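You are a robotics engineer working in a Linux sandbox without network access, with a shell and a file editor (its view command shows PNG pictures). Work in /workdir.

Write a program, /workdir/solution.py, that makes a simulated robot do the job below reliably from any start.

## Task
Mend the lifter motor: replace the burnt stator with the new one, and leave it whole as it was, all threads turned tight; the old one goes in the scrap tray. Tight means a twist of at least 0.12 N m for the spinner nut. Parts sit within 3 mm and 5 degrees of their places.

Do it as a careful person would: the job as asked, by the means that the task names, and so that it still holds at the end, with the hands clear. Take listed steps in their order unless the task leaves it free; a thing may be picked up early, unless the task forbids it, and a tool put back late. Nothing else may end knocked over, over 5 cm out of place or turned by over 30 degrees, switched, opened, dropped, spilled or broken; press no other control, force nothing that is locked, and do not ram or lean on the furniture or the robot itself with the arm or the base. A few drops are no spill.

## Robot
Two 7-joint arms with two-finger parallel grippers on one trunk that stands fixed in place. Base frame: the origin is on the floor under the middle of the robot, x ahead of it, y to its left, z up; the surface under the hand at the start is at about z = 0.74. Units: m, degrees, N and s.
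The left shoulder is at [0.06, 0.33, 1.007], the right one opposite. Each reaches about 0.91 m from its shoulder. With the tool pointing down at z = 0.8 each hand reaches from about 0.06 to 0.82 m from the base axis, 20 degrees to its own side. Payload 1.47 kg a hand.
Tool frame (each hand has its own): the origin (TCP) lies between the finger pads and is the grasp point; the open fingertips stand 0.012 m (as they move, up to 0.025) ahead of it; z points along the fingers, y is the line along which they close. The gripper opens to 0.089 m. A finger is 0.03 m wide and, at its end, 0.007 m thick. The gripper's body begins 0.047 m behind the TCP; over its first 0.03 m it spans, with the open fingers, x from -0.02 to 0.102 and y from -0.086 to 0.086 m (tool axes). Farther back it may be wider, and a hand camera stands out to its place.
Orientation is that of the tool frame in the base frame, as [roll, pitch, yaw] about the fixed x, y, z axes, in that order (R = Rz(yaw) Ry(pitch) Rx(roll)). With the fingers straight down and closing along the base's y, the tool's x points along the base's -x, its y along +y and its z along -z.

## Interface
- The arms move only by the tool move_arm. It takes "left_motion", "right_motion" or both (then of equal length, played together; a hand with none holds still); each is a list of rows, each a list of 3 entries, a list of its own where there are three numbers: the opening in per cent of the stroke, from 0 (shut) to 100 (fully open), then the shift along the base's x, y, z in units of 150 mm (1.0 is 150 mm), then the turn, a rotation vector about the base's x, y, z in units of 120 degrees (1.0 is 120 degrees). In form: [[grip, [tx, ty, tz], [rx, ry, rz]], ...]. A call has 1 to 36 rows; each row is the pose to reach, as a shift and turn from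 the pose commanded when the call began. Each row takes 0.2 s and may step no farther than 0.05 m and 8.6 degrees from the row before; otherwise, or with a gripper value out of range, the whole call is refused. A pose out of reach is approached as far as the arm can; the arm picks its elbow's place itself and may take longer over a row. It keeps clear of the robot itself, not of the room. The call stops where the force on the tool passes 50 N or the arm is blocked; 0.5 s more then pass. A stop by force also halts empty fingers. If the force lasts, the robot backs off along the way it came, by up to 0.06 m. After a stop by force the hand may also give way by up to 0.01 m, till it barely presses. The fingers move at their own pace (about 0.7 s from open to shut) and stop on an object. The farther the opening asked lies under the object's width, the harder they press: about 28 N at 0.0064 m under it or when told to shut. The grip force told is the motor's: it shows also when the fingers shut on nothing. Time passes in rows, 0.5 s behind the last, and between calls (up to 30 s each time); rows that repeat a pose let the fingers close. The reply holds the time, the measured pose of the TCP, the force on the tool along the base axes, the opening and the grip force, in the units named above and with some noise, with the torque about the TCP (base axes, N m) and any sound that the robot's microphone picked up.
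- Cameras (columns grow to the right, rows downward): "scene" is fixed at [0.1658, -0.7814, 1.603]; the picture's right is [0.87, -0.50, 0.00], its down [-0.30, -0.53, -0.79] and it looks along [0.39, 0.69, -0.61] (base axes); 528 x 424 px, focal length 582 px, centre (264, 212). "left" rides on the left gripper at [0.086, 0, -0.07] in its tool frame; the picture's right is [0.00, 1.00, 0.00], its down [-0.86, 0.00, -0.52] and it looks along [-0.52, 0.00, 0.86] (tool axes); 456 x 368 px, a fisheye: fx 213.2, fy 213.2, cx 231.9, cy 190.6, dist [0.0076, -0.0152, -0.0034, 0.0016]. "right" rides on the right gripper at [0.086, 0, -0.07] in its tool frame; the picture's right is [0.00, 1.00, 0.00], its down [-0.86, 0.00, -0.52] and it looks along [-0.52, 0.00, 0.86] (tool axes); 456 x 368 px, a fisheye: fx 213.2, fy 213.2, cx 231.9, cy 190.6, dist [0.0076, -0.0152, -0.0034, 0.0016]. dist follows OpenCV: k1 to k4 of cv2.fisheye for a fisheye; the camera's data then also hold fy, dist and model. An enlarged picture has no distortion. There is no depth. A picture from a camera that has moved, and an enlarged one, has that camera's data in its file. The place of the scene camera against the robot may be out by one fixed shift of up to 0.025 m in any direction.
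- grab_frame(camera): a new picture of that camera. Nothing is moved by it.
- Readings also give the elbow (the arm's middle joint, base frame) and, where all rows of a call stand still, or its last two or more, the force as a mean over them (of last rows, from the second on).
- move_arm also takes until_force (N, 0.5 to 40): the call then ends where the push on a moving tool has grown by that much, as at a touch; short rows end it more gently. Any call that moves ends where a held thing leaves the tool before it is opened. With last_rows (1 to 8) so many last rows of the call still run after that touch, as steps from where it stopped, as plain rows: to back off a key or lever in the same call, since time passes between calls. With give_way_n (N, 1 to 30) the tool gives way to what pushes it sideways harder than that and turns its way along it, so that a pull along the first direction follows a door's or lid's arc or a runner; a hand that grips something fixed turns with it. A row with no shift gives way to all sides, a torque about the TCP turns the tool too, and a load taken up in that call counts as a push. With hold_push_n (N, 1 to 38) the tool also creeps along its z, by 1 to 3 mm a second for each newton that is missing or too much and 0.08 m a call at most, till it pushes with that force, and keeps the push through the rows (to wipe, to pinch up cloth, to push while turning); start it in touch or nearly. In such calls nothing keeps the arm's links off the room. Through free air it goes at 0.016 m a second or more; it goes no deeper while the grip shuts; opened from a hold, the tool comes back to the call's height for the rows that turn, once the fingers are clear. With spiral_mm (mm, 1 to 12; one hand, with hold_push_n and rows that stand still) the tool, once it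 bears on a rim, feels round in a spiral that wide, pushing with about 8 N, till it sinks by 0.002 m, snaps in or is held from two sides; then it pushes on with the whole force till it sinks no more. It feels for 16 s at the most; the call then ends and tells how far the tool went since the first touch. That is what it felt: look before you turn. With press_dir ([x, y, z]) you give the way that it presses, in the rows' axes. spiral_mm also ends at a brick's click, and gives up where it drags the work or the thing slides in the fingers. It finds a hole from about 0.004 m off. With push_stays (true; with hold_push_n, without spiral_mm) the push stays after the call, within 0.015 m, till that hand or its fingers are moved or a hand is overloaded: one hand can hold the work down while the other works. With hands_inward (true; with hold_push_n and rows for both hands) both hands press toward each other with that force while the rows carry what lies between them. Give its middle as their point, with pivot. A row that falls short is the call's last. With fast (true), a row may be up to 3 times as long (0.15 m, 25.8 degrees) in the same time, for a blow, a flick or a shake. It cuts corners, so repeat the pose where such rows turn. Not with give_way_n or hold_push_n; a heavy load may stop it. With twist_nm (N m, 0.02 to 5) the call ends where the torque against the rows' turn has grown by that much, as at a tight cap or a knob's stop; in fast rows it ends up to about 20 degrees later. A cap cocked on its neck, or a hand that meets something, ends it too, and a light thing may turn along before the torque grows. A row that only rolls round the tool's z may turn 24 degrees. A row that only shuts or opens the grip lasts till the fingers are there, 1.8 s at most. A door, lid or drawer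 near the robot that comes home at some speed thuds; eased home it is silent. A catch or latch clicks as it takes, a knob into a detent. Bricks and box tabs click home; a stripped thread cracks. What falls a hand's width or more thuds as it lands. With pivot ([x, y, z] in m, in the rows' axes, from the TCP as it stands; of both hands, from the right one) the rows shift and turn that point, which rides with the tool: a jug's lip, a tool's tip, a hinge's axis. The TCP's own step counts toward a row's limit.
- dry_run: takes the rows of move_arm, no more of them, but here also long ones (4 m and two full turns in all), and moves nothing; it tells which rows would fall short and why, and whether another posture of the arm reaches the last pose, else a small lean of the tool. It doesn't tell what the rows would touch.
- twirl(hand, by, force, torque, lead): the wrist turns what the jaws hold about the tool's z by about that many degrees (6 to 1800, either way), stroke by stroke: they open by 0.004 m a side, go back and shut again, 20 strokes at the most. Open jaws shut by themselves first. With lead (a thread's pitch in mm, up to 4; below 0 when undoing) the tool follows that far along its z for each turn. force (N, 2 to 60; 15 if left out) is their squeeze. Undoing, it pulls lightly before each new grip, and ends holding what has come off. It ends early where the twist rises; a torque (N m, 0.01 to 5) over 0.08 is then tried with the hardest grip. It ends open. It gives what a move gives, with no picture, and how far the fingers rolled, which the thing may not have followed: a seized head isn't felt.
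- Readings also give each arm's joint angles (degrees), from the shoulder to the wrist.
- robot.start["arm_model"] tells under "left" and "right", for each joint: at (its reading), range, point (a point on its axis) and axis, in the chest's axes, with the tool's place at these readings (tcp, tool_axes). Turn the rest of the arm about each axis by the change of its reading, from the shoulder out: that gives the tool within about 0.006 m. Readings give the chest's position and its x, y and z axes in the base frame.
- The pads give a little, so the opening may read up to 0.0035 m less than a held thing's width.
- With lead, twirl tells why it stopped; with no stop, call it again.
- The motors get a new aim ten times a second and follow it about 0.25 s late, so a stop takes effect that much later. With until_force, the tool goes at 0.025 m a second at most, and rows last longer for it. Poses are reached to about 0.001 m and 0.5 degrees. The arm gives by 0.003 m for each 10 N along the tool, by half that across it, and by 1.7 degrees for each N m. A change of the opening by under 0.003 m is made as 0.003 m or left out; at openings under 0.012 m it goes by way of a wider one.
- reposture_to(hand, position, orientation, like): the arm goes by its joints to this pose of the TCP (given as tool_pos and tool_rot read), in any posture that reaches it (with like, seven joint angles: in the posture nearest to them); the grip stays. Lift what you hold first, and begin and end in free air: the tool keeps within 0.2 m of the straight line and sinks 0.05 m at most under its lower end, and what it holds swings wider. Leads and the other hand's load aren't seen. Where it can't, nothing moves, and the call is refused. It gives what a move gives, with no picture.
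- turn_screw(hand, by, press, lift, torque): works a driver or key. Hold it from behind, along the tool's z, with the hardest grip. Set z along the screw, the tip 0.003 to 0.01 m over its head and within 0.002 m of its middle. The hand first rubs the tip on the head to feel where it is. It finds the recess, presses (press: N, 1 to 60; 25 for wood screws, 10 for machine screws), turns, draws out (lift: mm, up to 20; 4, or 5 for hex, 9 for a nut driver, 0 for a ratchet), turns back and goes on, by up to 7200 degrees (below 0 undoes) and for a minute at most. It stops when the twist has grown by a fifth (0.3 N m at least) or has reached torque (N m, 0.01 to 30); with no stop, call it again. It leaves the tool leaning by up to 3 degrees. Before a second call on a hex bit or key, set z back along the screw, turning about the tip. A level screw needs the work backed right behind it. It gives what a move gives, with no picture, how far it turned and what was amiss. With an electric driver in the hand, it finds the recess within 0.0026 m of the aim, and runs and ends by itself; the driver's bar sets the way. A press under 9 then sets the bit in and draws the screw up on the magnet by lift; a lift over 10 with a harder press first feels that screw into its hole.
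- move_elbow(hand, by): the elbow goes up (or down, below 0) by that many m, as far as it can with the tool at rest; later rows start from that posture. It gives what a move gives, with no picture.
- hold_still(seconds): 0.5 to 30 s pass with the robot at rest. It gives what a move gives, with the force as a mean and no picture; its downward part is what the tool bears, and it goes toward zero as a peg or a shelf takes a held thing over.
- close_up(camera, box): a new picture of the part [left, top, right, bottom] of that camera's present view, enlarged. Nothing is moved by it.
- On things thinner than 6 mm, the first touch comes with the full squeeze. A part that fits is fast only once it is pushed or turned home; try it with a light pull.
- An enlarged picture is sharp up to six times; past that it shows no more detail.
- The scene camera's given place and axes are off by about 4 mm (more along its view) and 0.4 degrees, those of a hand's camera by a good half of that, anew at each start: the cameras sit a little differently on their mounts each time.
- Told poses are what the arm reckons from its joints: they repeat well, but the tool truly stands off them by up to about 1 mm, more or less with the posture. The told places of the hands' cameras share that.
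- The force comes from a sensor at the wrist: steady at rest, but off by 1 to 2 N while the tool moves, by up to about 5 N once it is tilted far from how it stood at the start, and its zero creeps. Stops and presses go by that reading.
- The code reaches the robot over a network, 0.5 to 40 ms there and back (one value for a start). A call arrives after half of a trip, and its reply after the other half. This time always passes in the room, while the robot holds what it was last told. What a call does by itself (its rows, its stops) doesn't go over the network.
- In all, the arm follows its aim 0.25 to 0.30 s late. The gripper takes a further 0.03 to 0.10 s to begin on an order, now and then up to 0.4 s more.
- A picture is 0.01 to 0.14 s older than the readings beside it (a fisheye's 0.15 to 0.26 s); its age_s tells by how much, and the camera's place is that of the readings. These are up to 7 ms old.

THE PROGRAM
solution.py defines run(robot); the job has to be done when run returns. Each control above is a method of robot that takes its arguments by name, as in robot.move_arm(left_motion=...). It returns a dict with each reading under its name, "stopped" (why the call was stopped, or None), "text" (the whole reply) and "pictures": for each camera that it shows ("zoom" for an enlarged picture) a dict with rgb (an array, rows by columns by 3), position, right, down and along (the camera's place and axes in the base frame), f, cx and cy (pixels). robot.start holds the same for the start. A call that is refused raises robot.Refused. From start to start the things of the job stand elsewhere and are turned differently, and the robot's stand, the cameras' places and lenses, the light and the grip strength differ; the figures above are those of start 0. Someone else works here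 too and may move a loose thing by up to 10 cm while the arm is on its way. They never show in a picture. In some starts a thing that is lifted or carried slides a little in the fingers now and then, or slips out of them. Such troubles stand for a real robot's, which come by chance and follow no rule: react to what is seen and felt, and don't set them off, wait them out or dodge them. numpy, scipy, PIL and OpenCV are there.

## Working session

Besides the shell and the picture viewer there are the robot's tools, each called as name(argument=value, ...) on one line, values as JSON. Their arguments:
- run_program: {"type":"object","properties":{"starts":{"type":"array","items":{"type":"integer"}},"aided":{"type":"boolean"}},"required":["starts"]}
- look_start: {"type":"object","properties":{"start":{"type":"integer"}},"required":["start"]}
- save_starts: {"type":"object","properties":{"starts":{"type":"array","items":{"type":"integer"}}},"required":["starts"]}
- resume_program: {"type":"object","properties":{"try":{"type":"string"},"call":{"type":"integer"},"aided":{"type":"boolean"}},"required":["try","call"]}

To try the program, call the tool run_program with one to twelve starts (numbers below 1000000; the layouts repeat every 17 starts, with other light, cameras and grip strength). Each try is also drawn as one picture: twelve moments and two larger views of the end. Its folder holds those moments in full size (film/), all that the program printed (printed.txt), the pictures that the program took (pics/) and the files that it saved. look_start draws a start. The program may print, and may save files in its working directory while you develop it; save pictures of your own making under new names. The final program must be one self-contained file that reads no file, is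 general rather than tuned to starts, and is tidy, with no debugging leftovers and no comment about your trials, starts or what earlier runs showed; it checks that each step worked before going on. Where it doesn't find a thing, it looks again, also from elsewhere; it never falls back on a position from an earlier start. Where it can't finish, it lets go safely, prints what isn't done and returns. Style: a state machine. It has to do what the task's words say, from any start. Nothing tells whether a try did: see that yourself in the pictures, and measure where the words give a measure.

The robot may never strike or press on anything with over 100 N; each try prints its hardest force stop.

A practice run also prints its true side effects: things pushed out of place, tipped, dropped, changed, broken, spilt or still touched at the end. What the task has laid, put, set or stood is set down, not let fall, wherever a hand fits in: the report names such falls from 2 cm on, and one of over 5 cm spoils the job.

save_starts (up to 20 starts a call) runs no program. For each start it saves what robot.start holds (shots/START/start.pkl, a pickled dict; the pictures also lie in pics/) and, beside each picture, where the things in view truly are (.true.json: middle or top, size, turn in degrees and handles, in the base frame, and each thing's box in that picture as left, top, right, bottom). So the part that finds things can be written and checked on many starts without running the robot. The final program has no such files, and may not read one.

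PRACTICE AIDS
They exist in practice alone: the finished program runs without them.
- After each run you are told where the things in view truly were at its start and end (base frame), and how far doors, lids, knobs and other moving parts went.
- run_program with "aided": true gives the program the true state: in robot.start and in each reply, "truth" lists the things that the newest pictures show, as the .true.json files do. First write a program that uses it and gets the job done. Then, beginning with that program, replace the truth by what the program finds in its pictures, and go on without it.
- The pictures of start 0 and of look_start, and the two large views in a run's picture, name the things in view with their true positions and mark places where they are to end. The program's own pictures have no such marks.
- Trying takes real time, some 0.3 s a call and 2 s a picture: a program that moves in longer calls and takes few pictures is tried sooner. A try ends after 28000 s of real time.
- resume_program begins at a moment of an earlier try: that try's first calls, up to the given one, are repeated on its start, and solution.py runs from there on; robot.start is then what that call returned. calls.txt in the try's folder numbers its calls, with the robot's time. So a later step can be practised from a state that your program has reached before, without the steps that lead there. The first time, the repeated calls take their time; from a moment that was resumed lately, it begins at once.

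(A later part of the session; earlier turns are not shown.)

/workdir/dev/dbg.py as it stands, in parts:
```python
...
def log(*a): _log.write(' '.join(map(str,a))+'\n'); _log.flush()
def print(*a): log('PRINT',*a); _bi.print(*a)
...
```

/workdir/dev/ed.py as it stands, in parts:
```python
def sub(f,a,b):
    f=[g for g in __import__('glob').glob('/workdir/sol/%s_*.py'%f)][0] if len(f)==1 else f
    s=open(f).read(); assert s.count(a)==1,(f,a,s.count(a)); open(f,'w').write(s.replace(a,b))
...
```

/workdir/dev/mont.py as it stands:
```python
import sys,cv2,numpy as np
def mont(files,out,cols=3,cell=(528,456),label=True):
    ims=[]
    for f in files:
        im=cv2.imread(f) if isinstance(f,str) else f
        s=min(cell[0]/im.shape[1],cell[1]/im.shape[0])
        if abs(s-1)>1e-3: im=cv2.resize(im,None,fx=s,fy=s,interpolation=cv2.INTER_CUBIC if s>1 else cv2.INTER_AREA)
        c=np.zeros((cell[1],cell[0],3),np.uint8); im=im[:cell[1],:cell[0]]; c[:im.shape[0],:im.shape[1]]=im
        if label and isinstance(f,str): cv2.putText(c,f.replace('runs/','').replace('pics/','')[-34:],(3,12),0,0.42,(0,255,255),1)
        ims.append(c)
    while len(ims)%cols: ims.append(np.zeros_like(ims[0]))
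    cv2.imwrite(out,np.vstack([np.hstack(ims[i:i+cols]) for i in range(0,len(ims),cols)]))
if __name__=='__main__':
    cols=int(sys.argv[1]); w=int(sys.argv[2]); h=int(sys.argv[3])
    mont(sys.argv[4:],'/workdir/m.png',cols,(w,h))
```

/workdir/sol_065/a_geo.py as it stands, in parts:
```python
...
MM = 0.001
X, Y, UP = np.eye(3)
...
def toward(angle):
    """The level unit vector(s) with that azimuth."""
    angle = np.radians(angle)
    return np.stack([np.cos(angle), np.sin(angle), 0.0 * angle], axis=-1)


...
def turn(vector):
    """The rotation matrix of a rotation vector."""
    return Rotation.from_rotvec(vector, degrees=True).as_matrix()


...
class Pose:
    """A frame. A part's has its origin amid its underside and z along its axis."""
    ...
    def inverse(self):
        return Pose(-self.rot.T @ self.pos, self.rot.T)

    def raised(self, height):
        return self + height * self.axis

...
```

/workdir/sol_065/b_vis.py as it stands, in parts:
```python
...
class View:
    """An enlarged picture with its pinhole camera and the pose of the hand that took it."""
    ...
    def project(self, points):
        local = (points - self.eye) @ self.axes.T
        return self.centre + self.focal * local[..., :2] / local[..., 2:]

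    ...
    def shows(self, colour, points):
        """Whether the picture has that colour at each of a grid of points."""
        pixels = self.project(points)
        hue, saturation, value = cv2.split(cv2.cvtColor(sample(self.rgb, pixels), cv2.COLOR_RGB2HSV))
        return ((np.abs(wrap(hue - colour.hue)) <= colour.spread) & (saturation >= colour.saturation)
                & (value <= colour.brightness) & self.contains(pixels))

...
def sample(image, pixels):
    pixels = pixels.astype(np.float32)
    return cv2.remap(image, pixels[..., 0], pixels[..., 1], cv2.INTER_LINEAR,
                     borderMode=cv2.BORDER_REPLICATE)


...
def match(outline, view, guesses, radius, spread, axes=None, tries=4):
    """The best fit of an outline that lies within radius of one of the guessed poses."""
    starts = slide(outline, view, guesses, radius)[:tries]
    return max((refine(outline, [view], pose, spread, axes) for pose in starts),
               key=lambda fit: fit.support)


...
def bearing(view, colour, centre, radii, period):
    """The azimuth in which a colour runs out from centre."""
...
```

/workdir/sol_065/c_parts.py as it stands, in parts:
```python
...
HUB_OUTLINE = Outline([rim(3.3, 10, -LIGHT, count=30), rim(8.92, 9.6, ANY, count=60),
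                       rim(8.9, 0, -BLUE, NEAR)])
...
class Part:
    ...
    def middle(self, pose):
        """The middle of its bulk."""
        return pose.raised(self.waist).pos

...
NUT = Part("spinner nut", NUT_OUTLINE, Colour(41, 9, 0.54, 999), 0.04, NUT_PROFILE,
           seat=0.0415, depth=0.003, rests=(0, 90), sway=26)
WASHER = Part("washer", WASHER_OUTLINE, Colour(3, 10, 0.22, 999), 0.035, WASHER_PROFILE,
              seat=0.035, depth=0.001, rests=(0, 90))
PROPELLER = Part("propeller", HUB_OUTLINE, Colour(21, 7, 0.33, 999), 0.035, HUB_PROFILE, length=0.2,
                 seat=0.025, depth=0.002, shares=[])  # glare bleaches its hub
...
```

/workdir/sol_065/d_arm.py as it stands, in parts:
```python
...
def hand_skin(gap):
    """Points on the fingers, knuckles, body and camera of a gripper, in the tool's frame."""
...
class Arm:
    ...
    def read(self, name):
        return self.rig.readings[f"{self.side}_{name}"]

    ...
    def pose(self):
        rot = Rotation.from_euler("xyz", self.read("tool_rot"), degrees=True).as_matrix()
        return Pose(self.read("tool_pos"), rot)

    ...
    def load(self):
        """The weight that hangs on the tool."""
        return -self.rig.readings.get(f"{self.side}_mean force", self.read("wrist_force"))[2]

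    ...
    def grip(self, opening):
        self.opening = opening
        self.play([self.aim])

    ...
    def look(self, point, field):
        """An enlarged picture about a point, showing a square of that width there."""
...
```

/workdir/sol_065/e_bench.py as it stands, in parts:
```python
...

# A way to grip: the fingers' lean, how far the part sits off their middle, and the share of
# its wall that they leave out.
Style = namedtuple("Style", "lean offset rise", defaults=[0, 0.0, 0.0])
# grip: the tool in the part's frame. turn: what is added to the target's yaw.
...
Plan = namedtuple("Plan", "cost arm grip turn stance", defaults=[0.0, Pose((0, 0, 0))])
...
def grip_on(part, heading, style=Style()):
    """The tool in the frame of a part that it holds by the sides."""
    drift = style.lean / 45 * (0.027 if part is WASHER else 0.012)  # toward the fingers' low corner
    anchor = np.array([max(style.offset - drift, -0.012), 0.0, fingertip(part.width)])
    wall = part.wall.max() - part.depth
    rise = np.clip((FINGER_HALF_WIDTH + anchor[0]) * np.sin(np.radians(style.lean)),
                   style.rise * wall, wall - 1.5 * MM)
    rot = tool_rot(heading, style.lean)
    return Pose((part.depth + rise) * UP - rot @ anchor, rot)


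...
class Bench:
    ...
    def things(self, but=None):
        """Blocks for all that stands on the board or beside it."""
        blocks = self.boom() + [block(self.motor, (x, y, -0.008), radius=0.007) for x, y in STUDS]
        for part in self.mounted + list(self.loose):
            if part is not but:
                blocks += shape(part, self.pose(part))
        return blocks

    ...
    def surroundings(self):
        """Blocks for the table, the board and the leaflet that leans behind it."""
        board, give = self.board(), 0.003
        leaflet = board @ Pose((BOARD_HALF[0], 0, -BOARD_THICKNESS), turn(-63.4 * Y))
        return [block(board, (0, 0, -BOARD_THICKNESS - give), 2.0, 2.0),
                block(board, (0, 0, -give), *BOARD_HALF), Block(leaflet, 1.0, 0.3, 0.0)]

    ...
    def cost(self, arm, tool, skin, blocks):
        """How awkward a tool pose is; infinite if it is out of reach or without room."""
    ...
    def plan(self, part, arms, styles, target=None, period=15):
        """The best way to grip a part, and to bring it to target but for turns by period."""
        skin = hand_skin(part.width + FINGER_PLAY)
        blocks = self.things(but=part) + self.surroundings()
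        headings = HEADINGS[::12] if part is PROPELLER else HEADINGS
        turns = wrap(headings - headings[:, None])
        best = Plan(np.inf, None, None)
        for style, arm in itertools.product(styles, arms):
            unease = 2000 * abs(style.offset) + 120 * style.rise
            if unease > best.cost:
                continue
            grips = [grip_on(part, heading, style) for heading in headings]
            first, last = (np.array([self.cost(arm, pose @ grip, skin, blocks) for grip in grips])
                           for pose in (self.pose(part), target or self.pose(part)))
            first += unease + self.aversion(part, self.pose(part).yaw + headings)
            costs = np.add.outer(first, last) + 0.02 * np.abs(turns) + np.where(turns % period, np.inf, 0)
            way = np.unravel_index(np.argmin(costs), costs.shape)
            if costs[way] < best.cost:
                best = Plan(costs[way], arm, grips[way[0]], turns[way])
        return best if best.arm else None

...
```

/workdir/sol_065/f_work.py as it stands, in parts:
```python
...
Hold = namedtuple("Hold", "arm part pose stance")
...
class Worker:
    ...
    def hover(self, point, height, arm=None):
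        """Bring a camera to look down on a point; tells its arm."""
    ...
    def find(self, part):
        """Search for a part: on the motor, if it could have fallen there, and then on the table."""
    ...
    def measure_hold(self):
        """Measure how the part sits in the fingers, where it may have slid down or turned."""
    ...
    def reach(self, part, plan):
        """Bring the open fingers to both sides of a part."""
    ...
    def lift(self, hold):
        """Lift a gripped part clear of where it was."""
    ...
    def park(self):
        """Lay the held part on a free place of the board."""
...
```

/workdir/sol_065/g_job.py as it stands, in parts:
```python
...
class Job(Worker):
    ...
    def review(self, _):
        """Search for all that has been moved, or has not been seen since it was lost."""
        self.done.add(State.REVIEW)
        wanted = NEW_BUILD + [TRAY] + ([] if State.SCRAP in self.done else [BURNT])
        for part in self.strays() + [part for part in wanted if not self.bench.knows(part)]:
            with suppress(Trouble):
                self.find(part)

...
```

```bash
cd /workdir && cat dev/build.py dev/dbg.py dev/tilts.py dev/t_bev2.py dev/lg.sh dev/ed.py; ls runs | tail -22; head -c 1500 runs/065_start4104/calls.txt
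```

```text
# build.py [clean] | [RUN N] [exp.py]
import sys,glob,pickle,base64
s=''.join(open(f).read() for f in sorted(glob.glob('/workdir/sol/?_*.py')))
a=sys.argv[1:]
if a!=['clean']:
    s+=open('/workdir/dev/dbg.py').read()
    if a and not a[0].endswith('.py'):
        snap=pickle.load(open(glob.glob('/workdir/runs/%s*/dbg.pkl'%a[0])[0],'rb'))[0][int(a[1])]
        s+='_RESUME=%r\n'%base64.b64encode(pickle.dumps(snap))
    if a and a[-1].endswith('.py'): s+=open(a[-1]).read()
open('/workdir/solution.py','w').write(s); compile(s,'s','exec'); print(len(s.split('\n')),'lines')


# ---- DEV ONLY
import pickle as _pk, base64 as _b64, sys as _sys, traceback as _tb, builtins as _bi
np.set_printoptions(precision=4,suppress=True,linewidth=200)
_log=open('log.txt','w'); _N=[0]; _T={}; _FITS=[]; _SNAP={}
def log(*a): _log.write(' '.join(map(str,a))+'\n'); _log.flush()
def print(*a): log('PRINT',*a); _bi.print(*a)
_PARTS={p.name:p for p in OLD_BUILD+[NEW,TRAY]}
_TN={'spinner nut':'spinner nut','washer':'propeller washer','propeller':'lifter propeller','bell':'motor bell','burnt stator':'burnt stator','new stator':'new stator','scrap tray':'scrap tray'}
_ON={id(p.outline):p.name for p in _PARTS.values()}; _ON[id(POST_OUTLINE)]='post'; _ON[id(BOARD_OUTLINE)]='board'
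_call=Rig.call
def _c(self,control,**kw):
    _N[0]+=1
    try: rep=_call(self,control,**kw)
    except Trouble as e: log(_N[0],'REFUSED',e); raise
    t=rep.get('truth')
    for o in (t['things'] if isinstance(t,dict) else t or []):
        if 'centre' in o: _T[o['name']]=o
    if control=='close_up': _c.pic=rep['pictures']['zoom']; return rep
    h=kw.get('hand') or ('left' if 'left_motion' in kw else 'right')
    if h+'_tool_pos' in rep:
        extra=[l[:150] for l in rep['text'].split('\n') if not l.startswith(('left','right','chest','time','stopped'))]
        f=_sys._getframe(1); names=[]
        while f and len(names)<3:
            if f.f_code.co_name not in('<module>','play','<genexpr>','_h','run'): names.append(f.f_code.co_name)
            f=f.f_back
        log(' ',_N[0],'<'.join(names),h[0].upper(),len(kw.get(h+'_motion',[])),rep[h+'_tool_pos'],rep[h+'_tool_rot'],'J7',rep[h+'_joint angles'][6],'E%.2f'%rep[h+'_elbow'][2],'F',rep.get(h+'_mean force',rep[h+'_wrist_force']),'g',rep[h+'_finger_gap'],{k:v for k,v in kw.items() if 'motion' not in k and k!='hand'} or '',('STOP '+rep['stopped'][:(60 if 'as much as was asked' in rep['stopped'] else 300)]) if rep['stopped'] else '',extra or '')
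    return rep
Rig.call=_c
_R=[]; _L=['']
_refine=refine
def refine(*a,**k): f=_refine(*a,**k); _R.append(f); return f
_likeliest=likeliest
def likeliest(fits,m): f=_likeliest(fits,m); _L[0]=(_L[0]+' ')*(m>0.1)+'/'.join('%.2f%s'%(g.support,'*'*(g is f)) for g in fits); return f
def _err(part,p):
    o=_T.get(_TN[part.name]); return 'err %s tt %s'%(np.round((p.raised(part.height/2).pos-o['centre'])/MM,1),o['tilt']) if o else ''
_match=match
def match(outline,view,guesses,*a,**k):
    fit=_match(outline,view,guesses,*a,**k); nm=_ON.get(id(outline),'finger'); p=fit.pose; s=''
    if nm in _PARTS and _TN[nm] in _T:
        o=_T[_TN[nm]]; s='err %s true tilt %s yaw %s'%(np.round((p.raised(_PARTS[nm].height/2).pos-o['centre'])/MM,1),o['tilt'],o['yaw'])
    log(' ',_N[0],'FIT',_sys._getframe(1).f_code.co_name,nm,'%.2f'%fit.support,p.pos,'tilt %.1f yaw %.1f'%(p.tilt,p.yaw),'moved',np.round((p.pos-guesses[0].pos)/MM,1),s)
    im=np.clip(view.rgb[:,:,::-1],0,255).astype(np.uint8).copy()
    for u,w in view.project(outline.trace(p,view)[0]):
        if abs(u)<2000 and abs(w)<2000: cv2.circle(im,(int(round(u)),int(round(w))),1,(0,255,0),-1)
    cv2.putText(im,'%d %s %.2f'%(_N[0],nm,fit.support),(3,18),0,0.65,(0,255,255),2)
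    if not _FITS or _FITS[-1]['n']!=_N[0] or fit.support>_FITS[-1]['sup']: cv2.imwrite('fit_%03d.jpg'%_N[0],im); _FITS[:]=[f for f in _FITS if f['n']!=_N[0]]; _FITS.append(dict(sup=fit.support,pic=dict(_c.pic,rgb=cv2.imencode('.png',np.asarray(_c.pic['rgb']))[1]),guess=(guesses[0].pos,guesses[0].rot),n=_N[0],name=nm,eye=view.eye,tool=(view.tool.pos,view.tool.rot),pose=(p.pos,p.rot),truth=dict(_T),by=_sys._getframe(1).f_code.co_name))
    return fit
def _dump(j):
    b=j.bench; P=lambda p:(p.pos,p.rot)
    return dict(motor=b.motor and P(b.motor),mounted=[p.name for p in b.mounted],loose={p.name:P(v) for p,v in b.loose.items()},yaws={p.name:v for p,v in b.yaws.items()},done=[s.name for s in j.done],
        arms=[dict(posture=a.posture,mount=P(a.mount),told=a.told_mounts,balance=a.balance,opening=a.opening,aim=P(a.aim),lens={k:(v if k!='rgb' else np.zeros(v.shape[:2]+(0,))) for k,v in a.lens.items()}) for a in j.arms],
        start={k:j.rig.robot.start[k] for k in('arm_model','chest position','chest axes')},n=_N[0],slack=b.slackness,py=j.propeller_yaw,heard=j.rig.heard)
def run(robot):
    S=_pk.loads(_b64.b64decode(_RESUME)) if _RESUME else None
    if S:
        robot.start.update(S['start']); robot.start['pictures']={s:a['lens'] for s,a in zip(('left','right'),S['arms'])}; _N[0]=S['n']
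    j=Job(robot)
    if S:
        b=j.bench; b.motor=Pose(*S['motor']); b.mounted=[_PARTS[n] for n in S['mounted']]; b.loose={_PARTS[n]:Pose(*v) for n,v in S['loose'].items()}
        b.yaws={_PARTS[n]:v for n,v in S['yaws'].items()}; b.slackness=S['slack']; j.done={State[n] for n in S['done']}; j.propeller_yaw=S.get('py',90.0); j.rig.heard=S.get('heard','')
        for a,d in zip(j.arms,S['arms']): a.posture=d.get('posture',[93.6,-26.3,-68.6,117.8,-25.5,74.0,0.0]); a.mount=Pose(*d['mount']); a.told_mounts=d['told']; a.opening=d['opening']; a.balance=d.get('balance',a.balance); a.aim=Pose(*d['aim'])
    def wrapped(state,fn):
        def _h(part):
            _SNAP[_N[0]]=_dump(j); log('STATE' if state is not State.REVIEW else ' state',_N[0],state.name,part.name,'t',j.rig.readings['time'])
            return fn(part)
        return _h
    _ms=j.measure_seat
    def ms(arm,part):
        _R.clear(); r=_ms(arm,part); f=max(_R,key=lambda f:f.support)
        log(' ',_N[0],'SEAT',part.name,r,'mounted' if part in j.bench.mounted else 'not','%.2f rise %.1f yaw %.1f'%(f.support,(f.pose.pos[2]-j.bench.motor.pos[2]-part.seat)/MM,j.bench.yaws[part]),'true',_T.get(_TN[part.name],{}).get('foot_top_z')); return r
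    j.measure_seat=ms
    _iv=j.inverted
    def iv(arm,part,pose):
        _R.clear(); r=_iv(arm,part,pose)
        if _R: log(' ',_N[0],'BEVEL',part.name,'%.2f'%_R[-1].support,'true tilt',_T.get(_TN[part.name],{}).get('tilt'))
        return r
    j.inverted=iv
    _rg=Bench.righting
    def rg(self,part,arms):
        p=_rg(self,part,arms); t=p and self.loose[part]@p.grip; log('  RIGHTING',part.name,p and (round(p.cost),p.arm.side,'head',round(heading_of(t.rot)),'lean',round(angle_between(t.axis,-UP)*np.sign(t.rot[2,0])),'to tilt',round(p.stance.tilt))); return p
    Bench.righting=rg
    _mh=j.measure_hold
    def mh():
        a=j.hold.pose; r=_mh(); b=j.hold.pose; log('  HOLD',j.hold.part.name,r,_L[0],'shift',np.round((b.pos-a.pos)/MM,1),'turn %.1f'%angle_between(a.axis,b.axis),_err(j.hold.part,j.hold.arm.pose@b)); return r
    j.measure_hold=mh
    _fd=j.find
    def fd(part):
        a=j.bench.loose.get(part); _fd(part); b=j.bench.pose(part); log('  FOUND',part.name,b.pos,'tilt %.0f'%b.tilt,_L[0],'was',a and np.round((a.pos-b.pos)/MM),_err(part,b))
    j.find=fd
    _plan=Bench.plan
    def plan(self,part,*a,**k):
        p=_plan(self,part,*a,**k); log('  PLAN',part.name,p and (float(round(p.cost,1)),p.arm.side,'head',round(heading_of((self.pose(part)@p.grip).rot)),'lean',round(angle_between(p.grip.axis,-UP)),'off',round(p.grip.inverse().pos[0]*1000),'turn',float(p.turn))); return p
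    Bench.plan=plan
    j.handlers[State.SEARCH]=j.find; j.handlers={s:wrapped(s,f) for s,f in j.handlers.items()}
    try: _EXPERIMENT(j) if _EXPERIMENT else j.run()
    except BaseException: print(_tb.format_exc()[-1500:])
    log('END',_N[0],j.rig.readings['time'])
    _pk.dump((_SNAP,_FITS),open('dbg.pkl','wb'))
_RESUME=None; _EXPERIMENT=None
def run(robot):
    t = robot.start["truth"]
    print([(o["name"], o.get("tilt")) for o in (t["things"] if isinstance(t, dict) else t) if o.get("tilt")])
__name__='x'
exec(open('/workdir/dev/t_bev.py').read())
rows=[]
for d,c in (('051_start505',None),('054_start611',None),('059_start802',None),('061_start906',None),('062_start123456',None),('065_start4104',None)):
    ims=[]
    for fn in sorted(glob.glob('runs/'+d+'/pics/*zoom.png'))[::-1]:
        p=json.load(open(fn[:-3]+'json')); ax=np.array([p['right'],p['down'],p['along']])
        l=(CS+0.01*UP-p['position'])@ax.T; uv=np.array([p['cx'],p['cy']])+p['f']*l[:,:2]/l[:,2:]
        k=np.argmin(norm(uv-228))
        if norm(uv[k]-228)>130 or p['f']/l[k,2]<4000: continue
        h=0.018*p['f']/l[k,2]; c=uv[k]
        im=cv2.warpAffine(cv2.imread(fn),np.array([[50/h,0,50-50/h*c[0]],[0,50/h,50-50/h*c[1]]]),(100,100))
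        hsv=cv2.cvtColor(im[30:70,30:70],cv2.COLOR_BGR2HSV)
        if ((hsv[...,0]>16)&(hsv[...,0]<28)&(hsv[...,1]>140)).mean()>0.1: continue
        cv2.putText(im,d.split('start')[1],(1,11),0,0.4,(255,255,255),1); ims.append(im)
    ims=ims[:9]; ims+=[np.zeros((100,100,3),np.uint8)]*(9-len(ims)); rows.append(np.hstack(ims))
cv2.imwrite('m.png',cv2.resize(np.vstack(rows),None,fx=1.25,fy=1.25))
#!/bin/bash
# lg.sh RUN [from] [to] [pattern to drop]
f=$(ls -d /workdir/runs/$1* | head -1)/log.txt
awk -v a=${2:-0} -v b=${3:-99999} '{ if ($1+0>0) n=$1+0; else if ($1=="STATE") n=$2+0; if (n>=a && n<=b) print }' $f | grep -v -E "${4:-move<travel}" | sed -e 's/np.float64//g; s/STOP stopped in row \([0-9]*\) ([a-z]* hand): the force on the tool changed.*\(\[.*\]\)$/TOUCH\1 \2/; s/STOP stopped in row \([0-9]*\) ([a-z]* hand): the force on the tool changed.*/TOUCH\1/; s/until_force/uf/; s/true tilt/tt/; s/  */ /g' | cut -c1-${W:-210}
def sub(f,a,b):
    f=[g for g in __import__('glob').glob('/workdir/sol/%s_*.py'%f)][0] if len(f)==1 else f
    s=open(f).read(); assert s.count(a)==1,(f,a,s.count(a)); open(f,'w').write(s.replace(a,b))
def between(f,a,b,new):
    f=[g for g in __import__('glob').glob('/workdir/sol/%s_*.py'%f)][0]
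    s=open(f).read(); assert s.count(a)==1,(a,s.count(a)); i=s.index(a); j=s.index(b,i) if b else len(s); open(f,'w').write(s[:i]+new+s[j:])
062_start67890
062_start78901
062_start89012
062_start90123
063_start45678
064_start45678
065_start4100
065_start4101
065_start4102
065_start4103
065_start4104
065_start4105
065_start4106
065_start4107
065_start4108
065_start4109
065_start4110
065_start4111
066_start4104
067_start4104
068_start4104
069_start802
1 3.8 s move_arm
2 7.3 s move_arm
3 7.3 s close_up
4 11.2 s move_arm
5 14.7 s move_arm
6 14.8 s close_up
7 17.4 s move_arm
8 17.4 s close_up
9 17.4 s close_up
10 18.9 s move_arm
11 18.9 s close_up
12 21.5 s move_arm
13 24.6 s move_arm
14 24.6 s close_up
15 27.8 s move_arm
16 30.4 s move_arm
17 30.4 s close_up
18 32.6 s move_arm
19 32.6 s close_up
20 32.6 s close_up
21 34.0 s move_arm
22 36.2 s move_arm
23 36.2 s close_up
24 36.2 s close_up
25 38.8 s move_arm
26 41.8 s move_arm
27 41.8 s close_up
28 42.3 s close_up
29 45.3 s move_arm
30 47.8 s move_arm
31 47.8 s close_up
32 50.0 s move_arm
33 50.1 s close_up
34 55.6 s move_arm
35 55.6 s close_up
36 55.7 s close_up
37 57.1 s move_arm
38 61.7 s move_arm
39 124.4 s twirl
40 125.8 s move_arm
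41 129.2 s move_arm
42 132.3 s move_arm
43 132.3 s close_up
44 132.4 s close_up
45 133.8 s move_arm
46 138.0 s move_arm
47 200.0 s twirl
48 201.4 s move_arm
49 204.7 s move_arm
50 204.7 s close_up
51 204.8 s close_up
52 206.2 s move_arm
53 210.4 s move_arm
54 218.9 s twirl
55 220.2 s move_arm
56 222.0 s move_arm
57 223.9 s move_arm
58 226.7 s move_arm
59 231.3 s move_arm
60 231.3 s close_up
61 235.6 s move_arm
62 237.1 s move_arm
63 238.9 s move_arm
64 243.7 s move_arm
65 243.7 s close_up
66 246.3 s move_arm
67 246.3 s close_up
68 250.5 s move_arm
69 252.3 s move_arm
70 254.0 s move_arm
71 255.8 s move_arm
72 257.9 s move_arm
73 262.7 s move_arm
74 262.7 s close_up
75 266.9 s move_arm
76 268.5 s move_arm
77 270.2 s move_arm
78 272.6 s move_arm
```

```bash
cd /workdir && grep -n "STATE\|PRINT\|FOUND" runs/066_start4104/log.txt | cut -c1-170; sed -n 195,200p runs/065_start4104/calls.txt; python - <<'E'
import pickle
S=pickle.load(open('runs/066_start4104/dbg.pkl','rb'))[0]
print(list(S))
s=S[199]
print(s['motor'],s['mounted'],s['loose'],s['done'])
E
```

```text
1:STATE 0 SURVEY bell t 0.0
28:  FOUND new stator [ 0.7461 -0.0942  0.7535] tilt 0 0.94*/0.94*/0.93/0.94 was None 
35:  FOUND scrap tray [0.7835 0.0499 0.7537] tilt 0 0.70*/0.70*/0.67/0.68 was None 
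36:STATE 33 UNSCREW spinner nut t 50.0
71:STATE 63 LIFT_OFF washer t 251.3
88:STATE 77 LIFT_OFF propeller t 280.4
106:STATE 93 PULL_OFF bell t 312.7
136:STATE 120 SCRAP burnt stator t 374.4
145:PRINT Setback while trying to lay the burnt stator in the scrap tray: the left arm stopped in row 6 (left hand): the held thing left the tool; the commanded pose is n
150:  FOUND burnt stator [0.6894 0.0793 0.7778] tilt 0 0.81*/0.84 0.81*/0.87 was None 
151:STATE 131 SCRAP burnt stator t 392.3
172:STATE 148 FIT new stator t 423.1
199:STATE 171 FIT bell t 463.2
221:STATE 190 SNAP bell t 493.0
236:STATE 199 FIT propeller t 510.2
261:STATE 225 ALIGN propeller t 548.2
280:STATE 239 FIT washer t 570.1
306:STATE 260 FIT spinner nut t 603.3
330:STATE 281 TIGHTEN spinner nut t 681.6
349:STATE 297 INSPECT spinner nut t 799.8
355:PRINT The motor is mended, and the burnt stator lies in the scrap tray.
195 484.6 s move_arm
196 487.1 s move_arm
197 489.2 s move_arm
198 489.2 s close_up
199 494.5 s move_arm
200 499.8 s move_arm
[0, 20, 33, 61, 63, 75, 77, 91, 93, 117, 120, 127, 131, 146, 148, 169, 171, 188, 190, 196, 199, 223, 225, 237, 239, 258, 260, 279, 281, 294, 297]
(array([0.69011087, 0.07952157, 0.77918057]), array([[ 9.99999650e-01,  8.37013729e-04,  1.60107020e-12],
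       [-8.37013729e-04,  9.99999650e-01,  1.17773081e-14],
       [-1.60105978e-12, -1.31174217e-14,  1.00000000e+00]])) ['new stator', 'bell'] {'scrap tray': (array([0.78369118, 0.04923794, 0.75358832]), array([[ 8.67114201e-01, -4.98109387e-01,  8.19073413e-13],
       [ 4.98109387e-01,  8.67114201e-01, -5.25516224e-13],
       [-4.48459274e-13,  8.63667869e-13,  1.00000000e+00]])), 'spinner nut': (array([0.60846921, 0.01009646, 0.75410746]), array([[-2.63873050e-01, -9.64557418e-01,  9.99987867e-13],
       [ 9.64557418e-01, -2.63873050e-01,  5.23597782e-15],
       [ 2.58818749e-13,  9.65926032e-13,  1.00000000e+00]])), 'washer': (array([ 0.59870368, -0.05001755,  0.75323641]), array([[ 9.66823389e-01,  2.55445758e-01, -8.67765382e-13],
       [-2.55445758e-01,  9.66823389e-01,  4.96973968e-13],
       [ 9.65926448e-13, -2.58819026e-13,  1.00000000e+00]])), 'propeller': (array([0.64937158, 0.02951867, 0.75390003]), array([[-1.74532837e-03, -9.99998477e-01, -1.74532949e-15],
       [ 9.99998477e-01, -1.74532837e-03,  9.99999237e-13],
       [-1.00000040e-12, -1.14432997e-19,  1.00000000e+00]]))} ['SNAP', 'SCRAP', 'SURVEY']
```

```bash
cd /workdir && cat > dev/x_blade.py <<'E'
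def _EXPERIMENT(j):
    b=j.bench
    for a in j.arms: a.aim=a.pose; a.opening=a.gap
    for p in (PROPELLER,NUT,WASHER): b.loose.pop(p,None)
    j.review(None)
    P=PROPELLER
    for off in (0.045,0.06,0.075):
        arm=j.hover(b.loose[P].pos,0.1); arm.look(b.loose[P].pos,0.24)
        best=None
        for a in j.arms:
            for way in (0,180):
                for s in (1,-1):
                    g=Pose(-s*off*toward(way))@grip_on(P,way)
                    c=b.cost(a,b.loose[P]@g,hand_skin(0.03),b.things(but=P)+b.surroundings())+10*(s<0)
                    if best is None or c<best.cost: best=Plan(c,a,g)
        log('PLAN',off,best.cost,best.arm.side,best.grip.pos)
        j.reach(P,best); arm=best.arm
        arm.look(arm.pose.raised(0.02).pos,0.1)
        arm.grip(0.0); log('GAP',arm.gap)
        arm.look(arm.pose.raised(0.02).pos,0.1)
        P.width=arm.gap
        hold=Hold(arm,P,best.grip.inverse(),best.stance)
        j.lift(hold)
        j.measure_hold()
        arm.look(arm.pose.raised(0.02).pos,0.16)
        j.park()
        P.width=0.018
        j.find(P)
E
python dev/build.py 066 199 dev/x_blade.py
```

```text
2021 lines
```

resume_program(try="065_start4104", call=198, aided=true)

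```text
start 4104: the program ran to its end; ended at 520 s after 25 calls; force stops 0; side effects: none; picture: runs/070_start4104/film.png
truly, at the start (base frame, m): new stator middle [0.745, -0.095, 0.761], turned -43.0 degrees; lifter propeller middle [0.69, 0.08, 0.808], turned -90.0 degrees; propeller washer middle [0.69, 0.08, 0.816], turned -90.0 degrees; motor bell middle [0.69, 0.08, 0.804], turned -90.0 degrees; spinner nut middle [0.69, 0.08, 0.832], turned -90.0 degrees; scrap tray top [0.784, 0.05, 0.758], turned 30.0 degrees; motor boom middle [0.69, 0.145, 0.774], turned -90.0 degrees; motor repair board middle [0.69, 0.08, 0.755], turned -90.0 degrees; scrap tray middle [0.784, 0.05, 0.766], turned 30.0 degrees
truly, at the end (base frame, m): new stator middle [0.691, 0.079, 0.785], turned -31.0 degrees; lifter propeller middle [0.633, 0.078, 0.759], turned -93.0 degrees; propeller washer middle [0.6, -0.051, 0.757], turned -98.0 degrees; motor bell middle [0.691, 0.079, 0.804], turned -90.0 degrees; spinner nut middle [0.609, 0.01, 0.766], turned -111.0 degrees; burnt stator middle [0.784, 0.049, 0.765], turned -120.0 degrees; scrap tray top [0.784, 0.05, 0.758], turned 30.0 degrees; motor repair board middle [0.69, 0.08, 0.755], turned -90.0 degrees; motor boom middle [0.691, 0.145, 0.774], turned -90.0 degrees; scrap tray middle [0.784, 0.05, 0.766], turned 30.0 degrees; orange crew t-shirt middle [0.448, -0.5, 0.77], its own corners (two of the hem, then the upper outer ends) [[0.371, -0.479, 0.742], [0.437, -0.529, 0.745], [0.436, -0.586, 0.741], [0.393, -0.411, 0.741]], the middle of its top edge [0.547, -0.525, 0.749], 18% lying open; motor repair leaflet middle [0.962, 0.098, 0.873], turned -92.0 degrees
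Traceback (most recent call last):
  File "solution.py", line 1987, in run
    try: _EXPERIMENT(j) if _EXPERIMENT else j.run()
         ~~~~~~~~~~~^^^
  File "solution.py", line 2009, in _EXPERIMENT
    j.reach(P,best); arm=best.arm
    ~~~~~~~^^^^^^^^
  File "solution.py", line 1421, in reach
    tool = self.aim_at(part, plan)
  File "solution.py", line 1410, in aim_at
    raise Trouble(f"the {part.name} lies otherwise than it seemed")
<run_path>.Trouble: the propeller lies otherwise than it seemed
```

```bash
cd /workdir && W=220 dev/lg.sh 070 0 999 xxxx | tail -32; ls runs/070*/pics | tail; python dev/mont.py 3 456 456 $(ls runs/070*/pics/*zoom.png | tail -6)
```

```text
 213 move<travel<hover R 11 [0.5475, -0.0764, 0.8713] [180.0, -24.9, 27.2] J7 2.7 E1.29 F [-0.4, 0.59, -0.3] g 0.0887 
 214 FIT <genexpr> washer 1.00 [ 0.6001 -0.05 0.7546] tilt 0.4 yaw -180.0 moved [ 1.3 0.1 -0.6] err [0. 1. 0.6] tt 0 yaw -98.0
 214 FIT <genexpr> washer 1.00 [ 0.6003 -0.0501 0.7545] tilt 3.5 yaw -179.7 moved [ 1.6 -1. -4.1] err [0.2 1. 0.5] tt 0 yaw -98.0
 214 FIT <genexpr> washer 1.00 [ 0.6005 -0.05 0.7546] tilt 5.6 yaw -179.3 moved [ 1.8 -1.7 -7. ] err [0.2 1. 0.6] tt 0 yaw -98.0
 214 FIT <genexpr> washer 0.17 [ 0.607 -0.0442 0.7661] tilt 89.4 yaw -176.2 moved [ 8.2 2.9 -0.1] err [4.5 5.1 9.1] tt 0 yaw -98.0
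 FOUND washer [ 0.6 -0.05 0.7551] tilt 0 1.00*/1.00*/1.00/1.00 was None err [0. 1. 1.1] tt 0
 215 move<travel<travel R 11 [0.4797, -0.3597, 1.0] [-180.0, -15.0, -0.1] J7 -1.5 E1.30 F [-0.65, -0.02, -0.07] g 0.0887 
 216 move<travel<hover L 10 [0.5685, 0.1275, 0.9849] [-180.0, -25.0, -21.7] J7 -0.5 E1.30 F [-0.35, -0.86, 0.04] g 0.0883 
 218 move<travel<hover L 7 [0.558, 0.0405, 0.8709] [-180.0, -25.0, -30.0] J7 10.1 E1.28 F [-0.05, -0.56, -0.07] g 0.0883 
 219 FIT <genexpr> spinner nut 1.00 [0.6086 0.0102 0.7546] tilt 0.8 yaw 90.0 moved [ 1.3 -2.2 -0.6] err [-0.5 0.1 1.1] tt 0 yaw -111.0
 219 FIT <genexpr> spinner nut 1.00 [0.6093 0.0098 0.7548] tilt 4.6 yaw 90.1 moved [ 2.1 -6.4 -3.4] err [-0.6 0.2 1.3] tt 0 yaw -111.0
 219 FIT <genexpr> spinner nut 0.75 [0.6099 0.0054 0.7583] tilt 24.3 yaw 89.6 moved [ 2.7 -14.4 -2.7] err [-0.6 0.3 3.7] tt 0 yaw -111.0
 219 FIT <genexpr> spinner nut 0.42 [0.6321 0.0079 0.7663] tilt 98.4 yaw 93.4 moved [ 24.9 -17. 1.2] err [10.8 -0.6 -1.6] tt 0 yaw -111.0
 FOUND spinner nut [0.6085 0.0101 0.7551] tilt 0 1.00*/1.00*/1.00/1.00 was None err [-0.5 0.1 1.6] tt 0
 220 move<travel<hover L 5 [0.5802, 0.1016, 0.8711] [-179.9, -25.1, -24.1] J7 7.5 E1.28 F [-0.33, -0.15, -0.25] g 0.0883 
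PLAN 0.045 inf left [-0.045 0. 0.027]
 222 move<travel<reach L 20 [0.6286, 0.0335, 0.8711] [179.9, 0.2, 84.8] J7 110.6 E1.20 F [0.19, 0.16, 0.13] g 0.0283 
 223 FIT <genexpr> propeller 0.89 [0.6323 0.0784 0.7546] tilt 0.0 yaw 85.0 moved [ 0.2 -0. -0.6] err [-0.7 0.4 0.6] tt 0 yaw -93.0
PRINT Traceback (most recent call last):
 File "solution.py", line 1987, in run
 try: _EXPERIMENT(j) if _EXPERIMENT else j.run()
 ~~~~~~~~~~~^^^
 File "solution.py", line 2009, in _EXPERIMENT
 j.reach(P,best); arm=best.arm
 ~~~~~~~^^^^^^^^
 File "solution.py", line 1421, in reach
 tool = self.aim_at(part, plan)
 File "solution.py", line 1410, in aim_at
 raise Trouble(f"the {part.name} lies otherwise than it seemed")
<run_path>.Trouble: the propeller lies otherwise than it seemed

END 224 520.1
245_zoom.json
245_zoom.png
247_zoom.json
247_zoom.png
249_zoom.json
249_zoom.png
251_zoom.json
251_zoom.png
252_zoom.json
252_zoom.png
```

View /workdir/m.png

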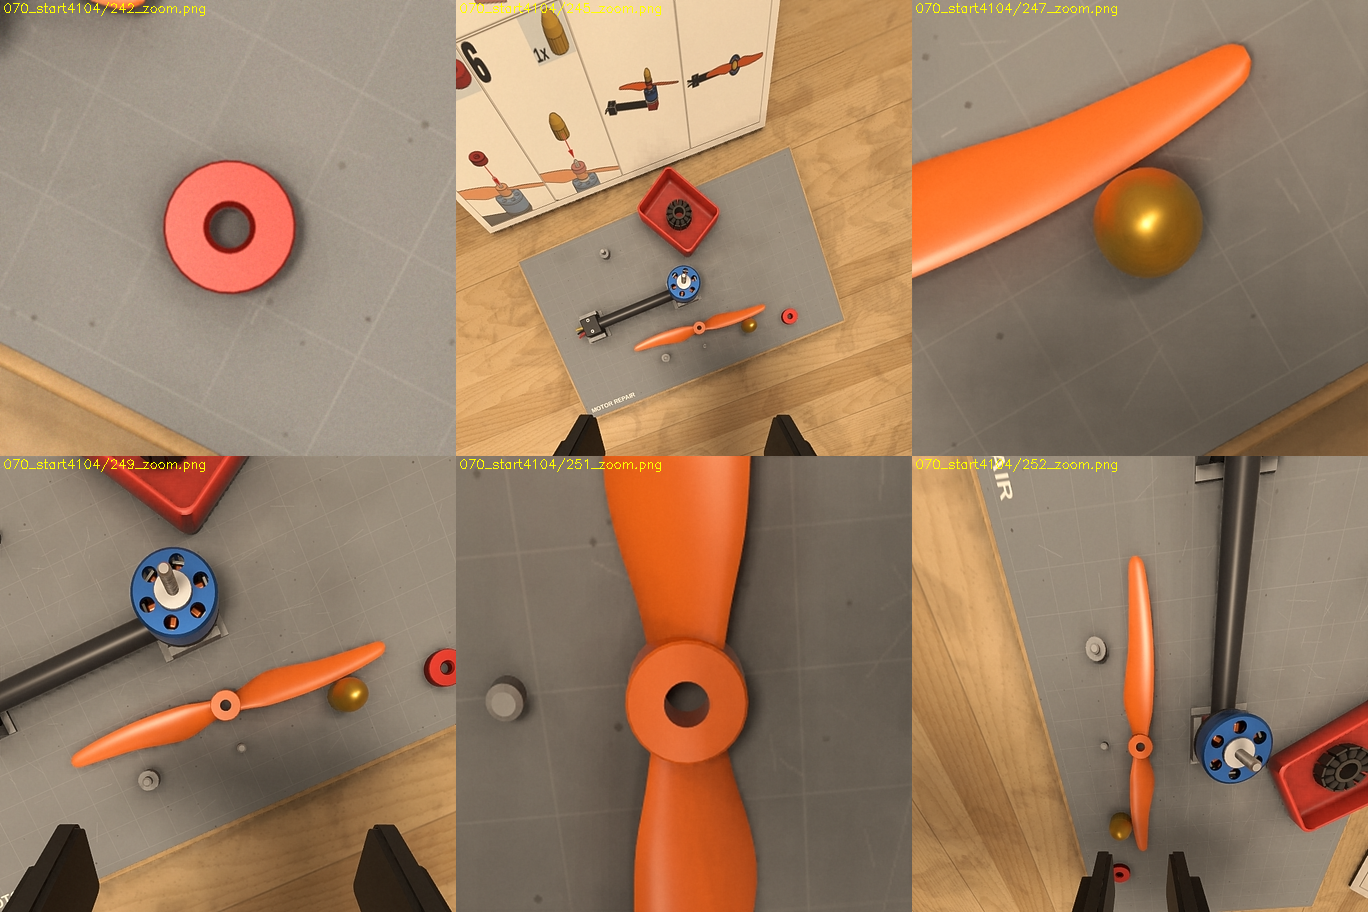

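```bash
cd /workdir && cat > dev/t_plan.py <<'E'
exec(open('/workdir/dev/off.py').read())
def V(fn):
    p=json.load(open(fn[:-3]+'json')); p['rgb']=cv2.imread(fn)[:,:,::-1]; return View(p,np.array(p['position']),None)
ims=[]
for fn in ('runs/070_start4104/pics/249_zoom.png','runs/070_start4104/pics/252_zoom.png'):
    v=V(fn); f=match(HUB_OUTLINE,v,[Pose((0.633,0.078,0.754))],0.01,np.array([0.003,0.003,0.0003,0,0,0])); print(f.support,f.pose.pos,v.eye)
    mid=PROPELLER.middle(f.pose); yaw=bearing(v,PROPELLER.colour,mid,(0.07,0.097),180); print(yaw)
    P=Pose(mid,turn(yaw*UP)); xs=np.arange(-0.105,0.1051,0.00025); ys=np.arange(-0.02,0.0201,0.00025)
    G=P(np.dstack(list(np.meshgrid(xs,ys))+[np.zeros((len(ys),len(xs)))]))
    m=v.shows(PROPELLER.colour,G); ims.append(np.clip(sample(v.rgb,v.project(G))[::-1,:,::-1],0,255).astype(np.uint8))
    for s in np.arange(-0.095,0.1,0.01):
        c=m[:,np.argmin(abs(xs-s))]
        if c.any(): print('%4.0f: %5.1f %5.1f  chord %4.1f mid %4.1f'%(s/MM,ys[c].min()/MM,ys[c].max()/MM,np.ptp(ys[c])/MM,ys[c].mean()/MM))
cv2.imwrite('m.png',np.vstack(ims))
E
python dev/t_plan.py
```

```text
1.0 [0.6272 0.0799 0.754 ] [0.6233 0.0817 0.9718]
84.90082644629082
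 -95:  -7.0   3.3  chord 10.3 mid -1.9
 -85:  -7.2   5.8  chord 13.0 mid -0.7
 -75:  -7.5  10.8  chord 18.3 mid  1.6
 -65:  -8.0  16.0  chord 24.0 mid  4.0
 -55:  -8.7   9.8  chord 18.5 mid  0.5
 -45: -10.2  10.0  chord 20.3 mid -0.1
 -35: -11.7  10.0  chord 21.8 mid -0.9
 -25: -11.5   9.5  chord 21.0 mid -1.0
 -15:  -8.7   8.0  chord 16.8 mid -0.4
  -5:  -9.0   9.0  chord 18.0 mid  0.0
   5:  -8.7   9.0  chord 17.8 mid  0.1
  15:  -8.2   9.0  chord 17.3 mid  0.4
  25:  -9.7  12.0  chord 21.8 mid  1.1
  35: -10.0  12.3  chord 22.3 mid  1.1
  45: -10.0  10.5  chord 20.5 mid  0.3
  55:  -9.5   9.0  chord 18.5 mid -0.2
  65:  -8.7   8.0  chord 16.8 mid -0.4
  75:  -7.5   7.8  chord 15.3 mid  0.1
  85:  -5.7   7.5  chord 13.3 mid  0.9
  95:  -3.2   7.0  chord 10.3 mid  1.9
0.9423076923076923 [0.6322 0.0723 0.754 ] [0.636  0.1189 0.9418]
85.10742496049535
 -95:  -7.7   5.0  chord 12.8 mid -1.4
 -85:  -8.2   7.3  chord 15.5 mid -0.5
 -75:  -8.2   9.8  chord 18.0 mid  0.8
 -65:  -8.5  11.0  chord 19.5 mid  1.3
 -55:  -9.5  10.8  chord 20.3 mid  0.6
 -45: -11.0  10.8  chord 21.8 mid -0.1
 -35: -12.2  10.5  chord 22.8 mid -0.9
 -25: -12.2  10.0  chord 22.3 mid -1.1
 -15:  -9.5   8.5  chord 18.0 mid -0.5
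  -5: -10.0  10.3  chord 20.3 mid  0.1
   5:  -9.0   9.0  chord 18.0 mid  0.0
  15:  -8.7   9.0  chord 17.8 mid  0.1
  25: -10.2  11.8  chord 22.0 mid  0.8
  35: -10.5  12.3  chord 22.8 mid  0.9
  45: -10.5  10.8  chord 21.3 mid  0.1
  55: -10.0   9.0  chord 19.0 mid -0.5
  65:  -9.2   7.8  chord 17.0 mid -0.5
  75:  -8.0   7.5  chord 15.5 mid -0.1
  85:  -6.2   7.3  chord 13.5 mid  0.5
  95:  -3.7   6.8  chord 10.5 mid  1.5
```

View /workdir/m.png

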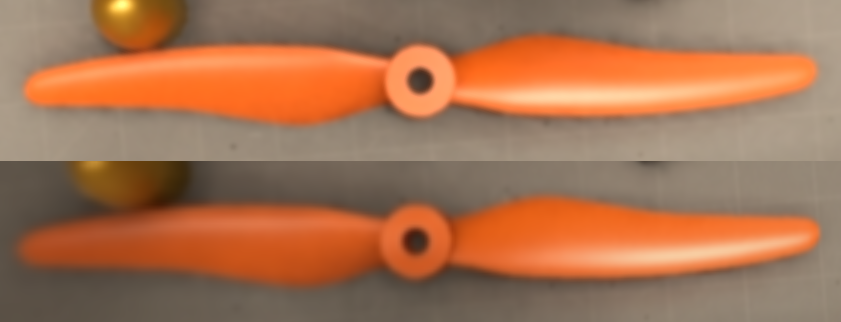

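```bash
cd /workdir && python - <<'E'
exec(open('dev/ed.py').read())
sub('e','''# A way to grip: the fingers' lean, how far the part sits off their middle, and the share of
# its wall that they leave out.
Style = namedtuple("Style", "lean offset rise", defaults=[0, 0.0, 0.0])''','''# A way to grip: the fingers' lean, how far the part sits off their middle, the share of its wall
# that they leave out, and how far out on the propeller's blades they close.
Style = namedtuple("Style", "lean offset rise station", defaults=[0, 0.0, 0.0, 0.0])''')
sub('e','''    return Pose((part.depth + rise) * UP - rot @ anchor, rot)''','''    return Pose(style.station * X + (part.depth + rise) * UP - rot @ anchor, rot)''')
sub('e','''unease = 2000 * abs(style.offset) + 120 * style.rise''','''unease = 2000 * abs(style.offset + style.station) + 120 * style.rise''')
E
cat > dev/x_blade.py <<'E'
def _EXPERIMENT(j):
    b=j.bench
    for a in j.arms: a.aim=a.pose; a.opening=a.gap
    for p in (PROPELLER,NUT,WASHER): b.loose.pop(p,None)
    j.review(None)
    P=PROPELLER
    for off in (0.033,0.05,0.07,0.085):
        plan=b.plan(P,j.arms,[Style(l,station=s*off) for s in (1,-1) for l in (0,20)])
        if not plan: continue
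        j.reach(P,plan); arm=plan.arm
        arm.look(arm.pose.raised(0.02).pos,0.1)
        arm.grip(0.0); log('GAP',off,arm.gap)
        arm.look(arm.pose.raised(0.02).pos,0.1)
        P.width=arm.gap
        hold=Hold(arm,P,plan.grip.inverse(),plan.stance)
        j.lift(hold)
        j.measure_hold()
        arm.look(arm.pose.raised(0.02).pos,0.16)
        j.park()
        P.width=0.018
        j.find(P)
E
python dev/build.py 066 199 dev/x_blade.py
```

```text
2014 lines
```

resume_program(try="065_start4104", call=198, aided=true)

```text
start 4104: the program ran to its end; ended at 679 s after 130 calls; force stops 0; side effects: none; picture: runs/071_start4104/film.png
truly, at the start (base frame, m): new stator middle [0.745, -0.095, 0.761], turned -43.0 degrees; lifter propeller middle [0.69, 0.08, 0.808], turned -90.0 degrees; propeller washer middle [0.69, 0.08, 0.816], turned -90.0 degrees; motor bell middle [0.69, 0.08, 0.804], turned -90.0 degrees; spinner nut middle [0.69, 0.08, 0.832], turned -90.0 degrees; scrap tray top [0.784, 0.05, 0.758], turned 30.0 degrees; motor boom middle [0.69, 0.145, 0.774], turned -90.0 degrees; motor repair board middle [0.69, 0.08, 0.755], turned -90.0 degrees; scrap tray middle [0.784, 0.05, 0.766], turned 30.0 degrees
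truly, at the end (base frame, m): new stator middle [0.691, 0.08, 0.785], turned -31.0 degrees; lifter propeller middle [0.633, 0.06, 0.759], turned -86.0 degrees; propeller washer middle [0.6, -0.051, 0.757], turned -98.0 degrees; motor bell middle [0.691, 0.08, 0.804], turned -90.0 degrees; spinner nut middle [0.609, 0.01, 0.766], turned -111.0 degrees; burnt stator middle [0.784, 0.049, 0.765], turned -120.0 degrees; scrap tray top [0.784, 0.05, 0.758], turned 30.0 degrees; motor boom middle [0.691, 0.145, 0.774], turned -90.0 degrees; motor repair board middle [0.69, 0.08, 0.755], turned -90.0 degrees; scrap tray middle [0.784, 0.05, 0.766], turned 30.0 degrees; orange crew t-shirt middle [0.448, -0.5, 0.77], its own corners (two of the hem, then the upper outer ends) [[0.371, -0.479, 0.742], [0.437, -0.529, 0.745], [0.436, -0.586, 0.741], [0.393, -0.411, 0.741]], the middle of its top edge [0.547, -0.525, 0.749], 18% lying open; motor repair leaflet middle [0.962, 0.098, 0.873], turned -92.0 degrees
```

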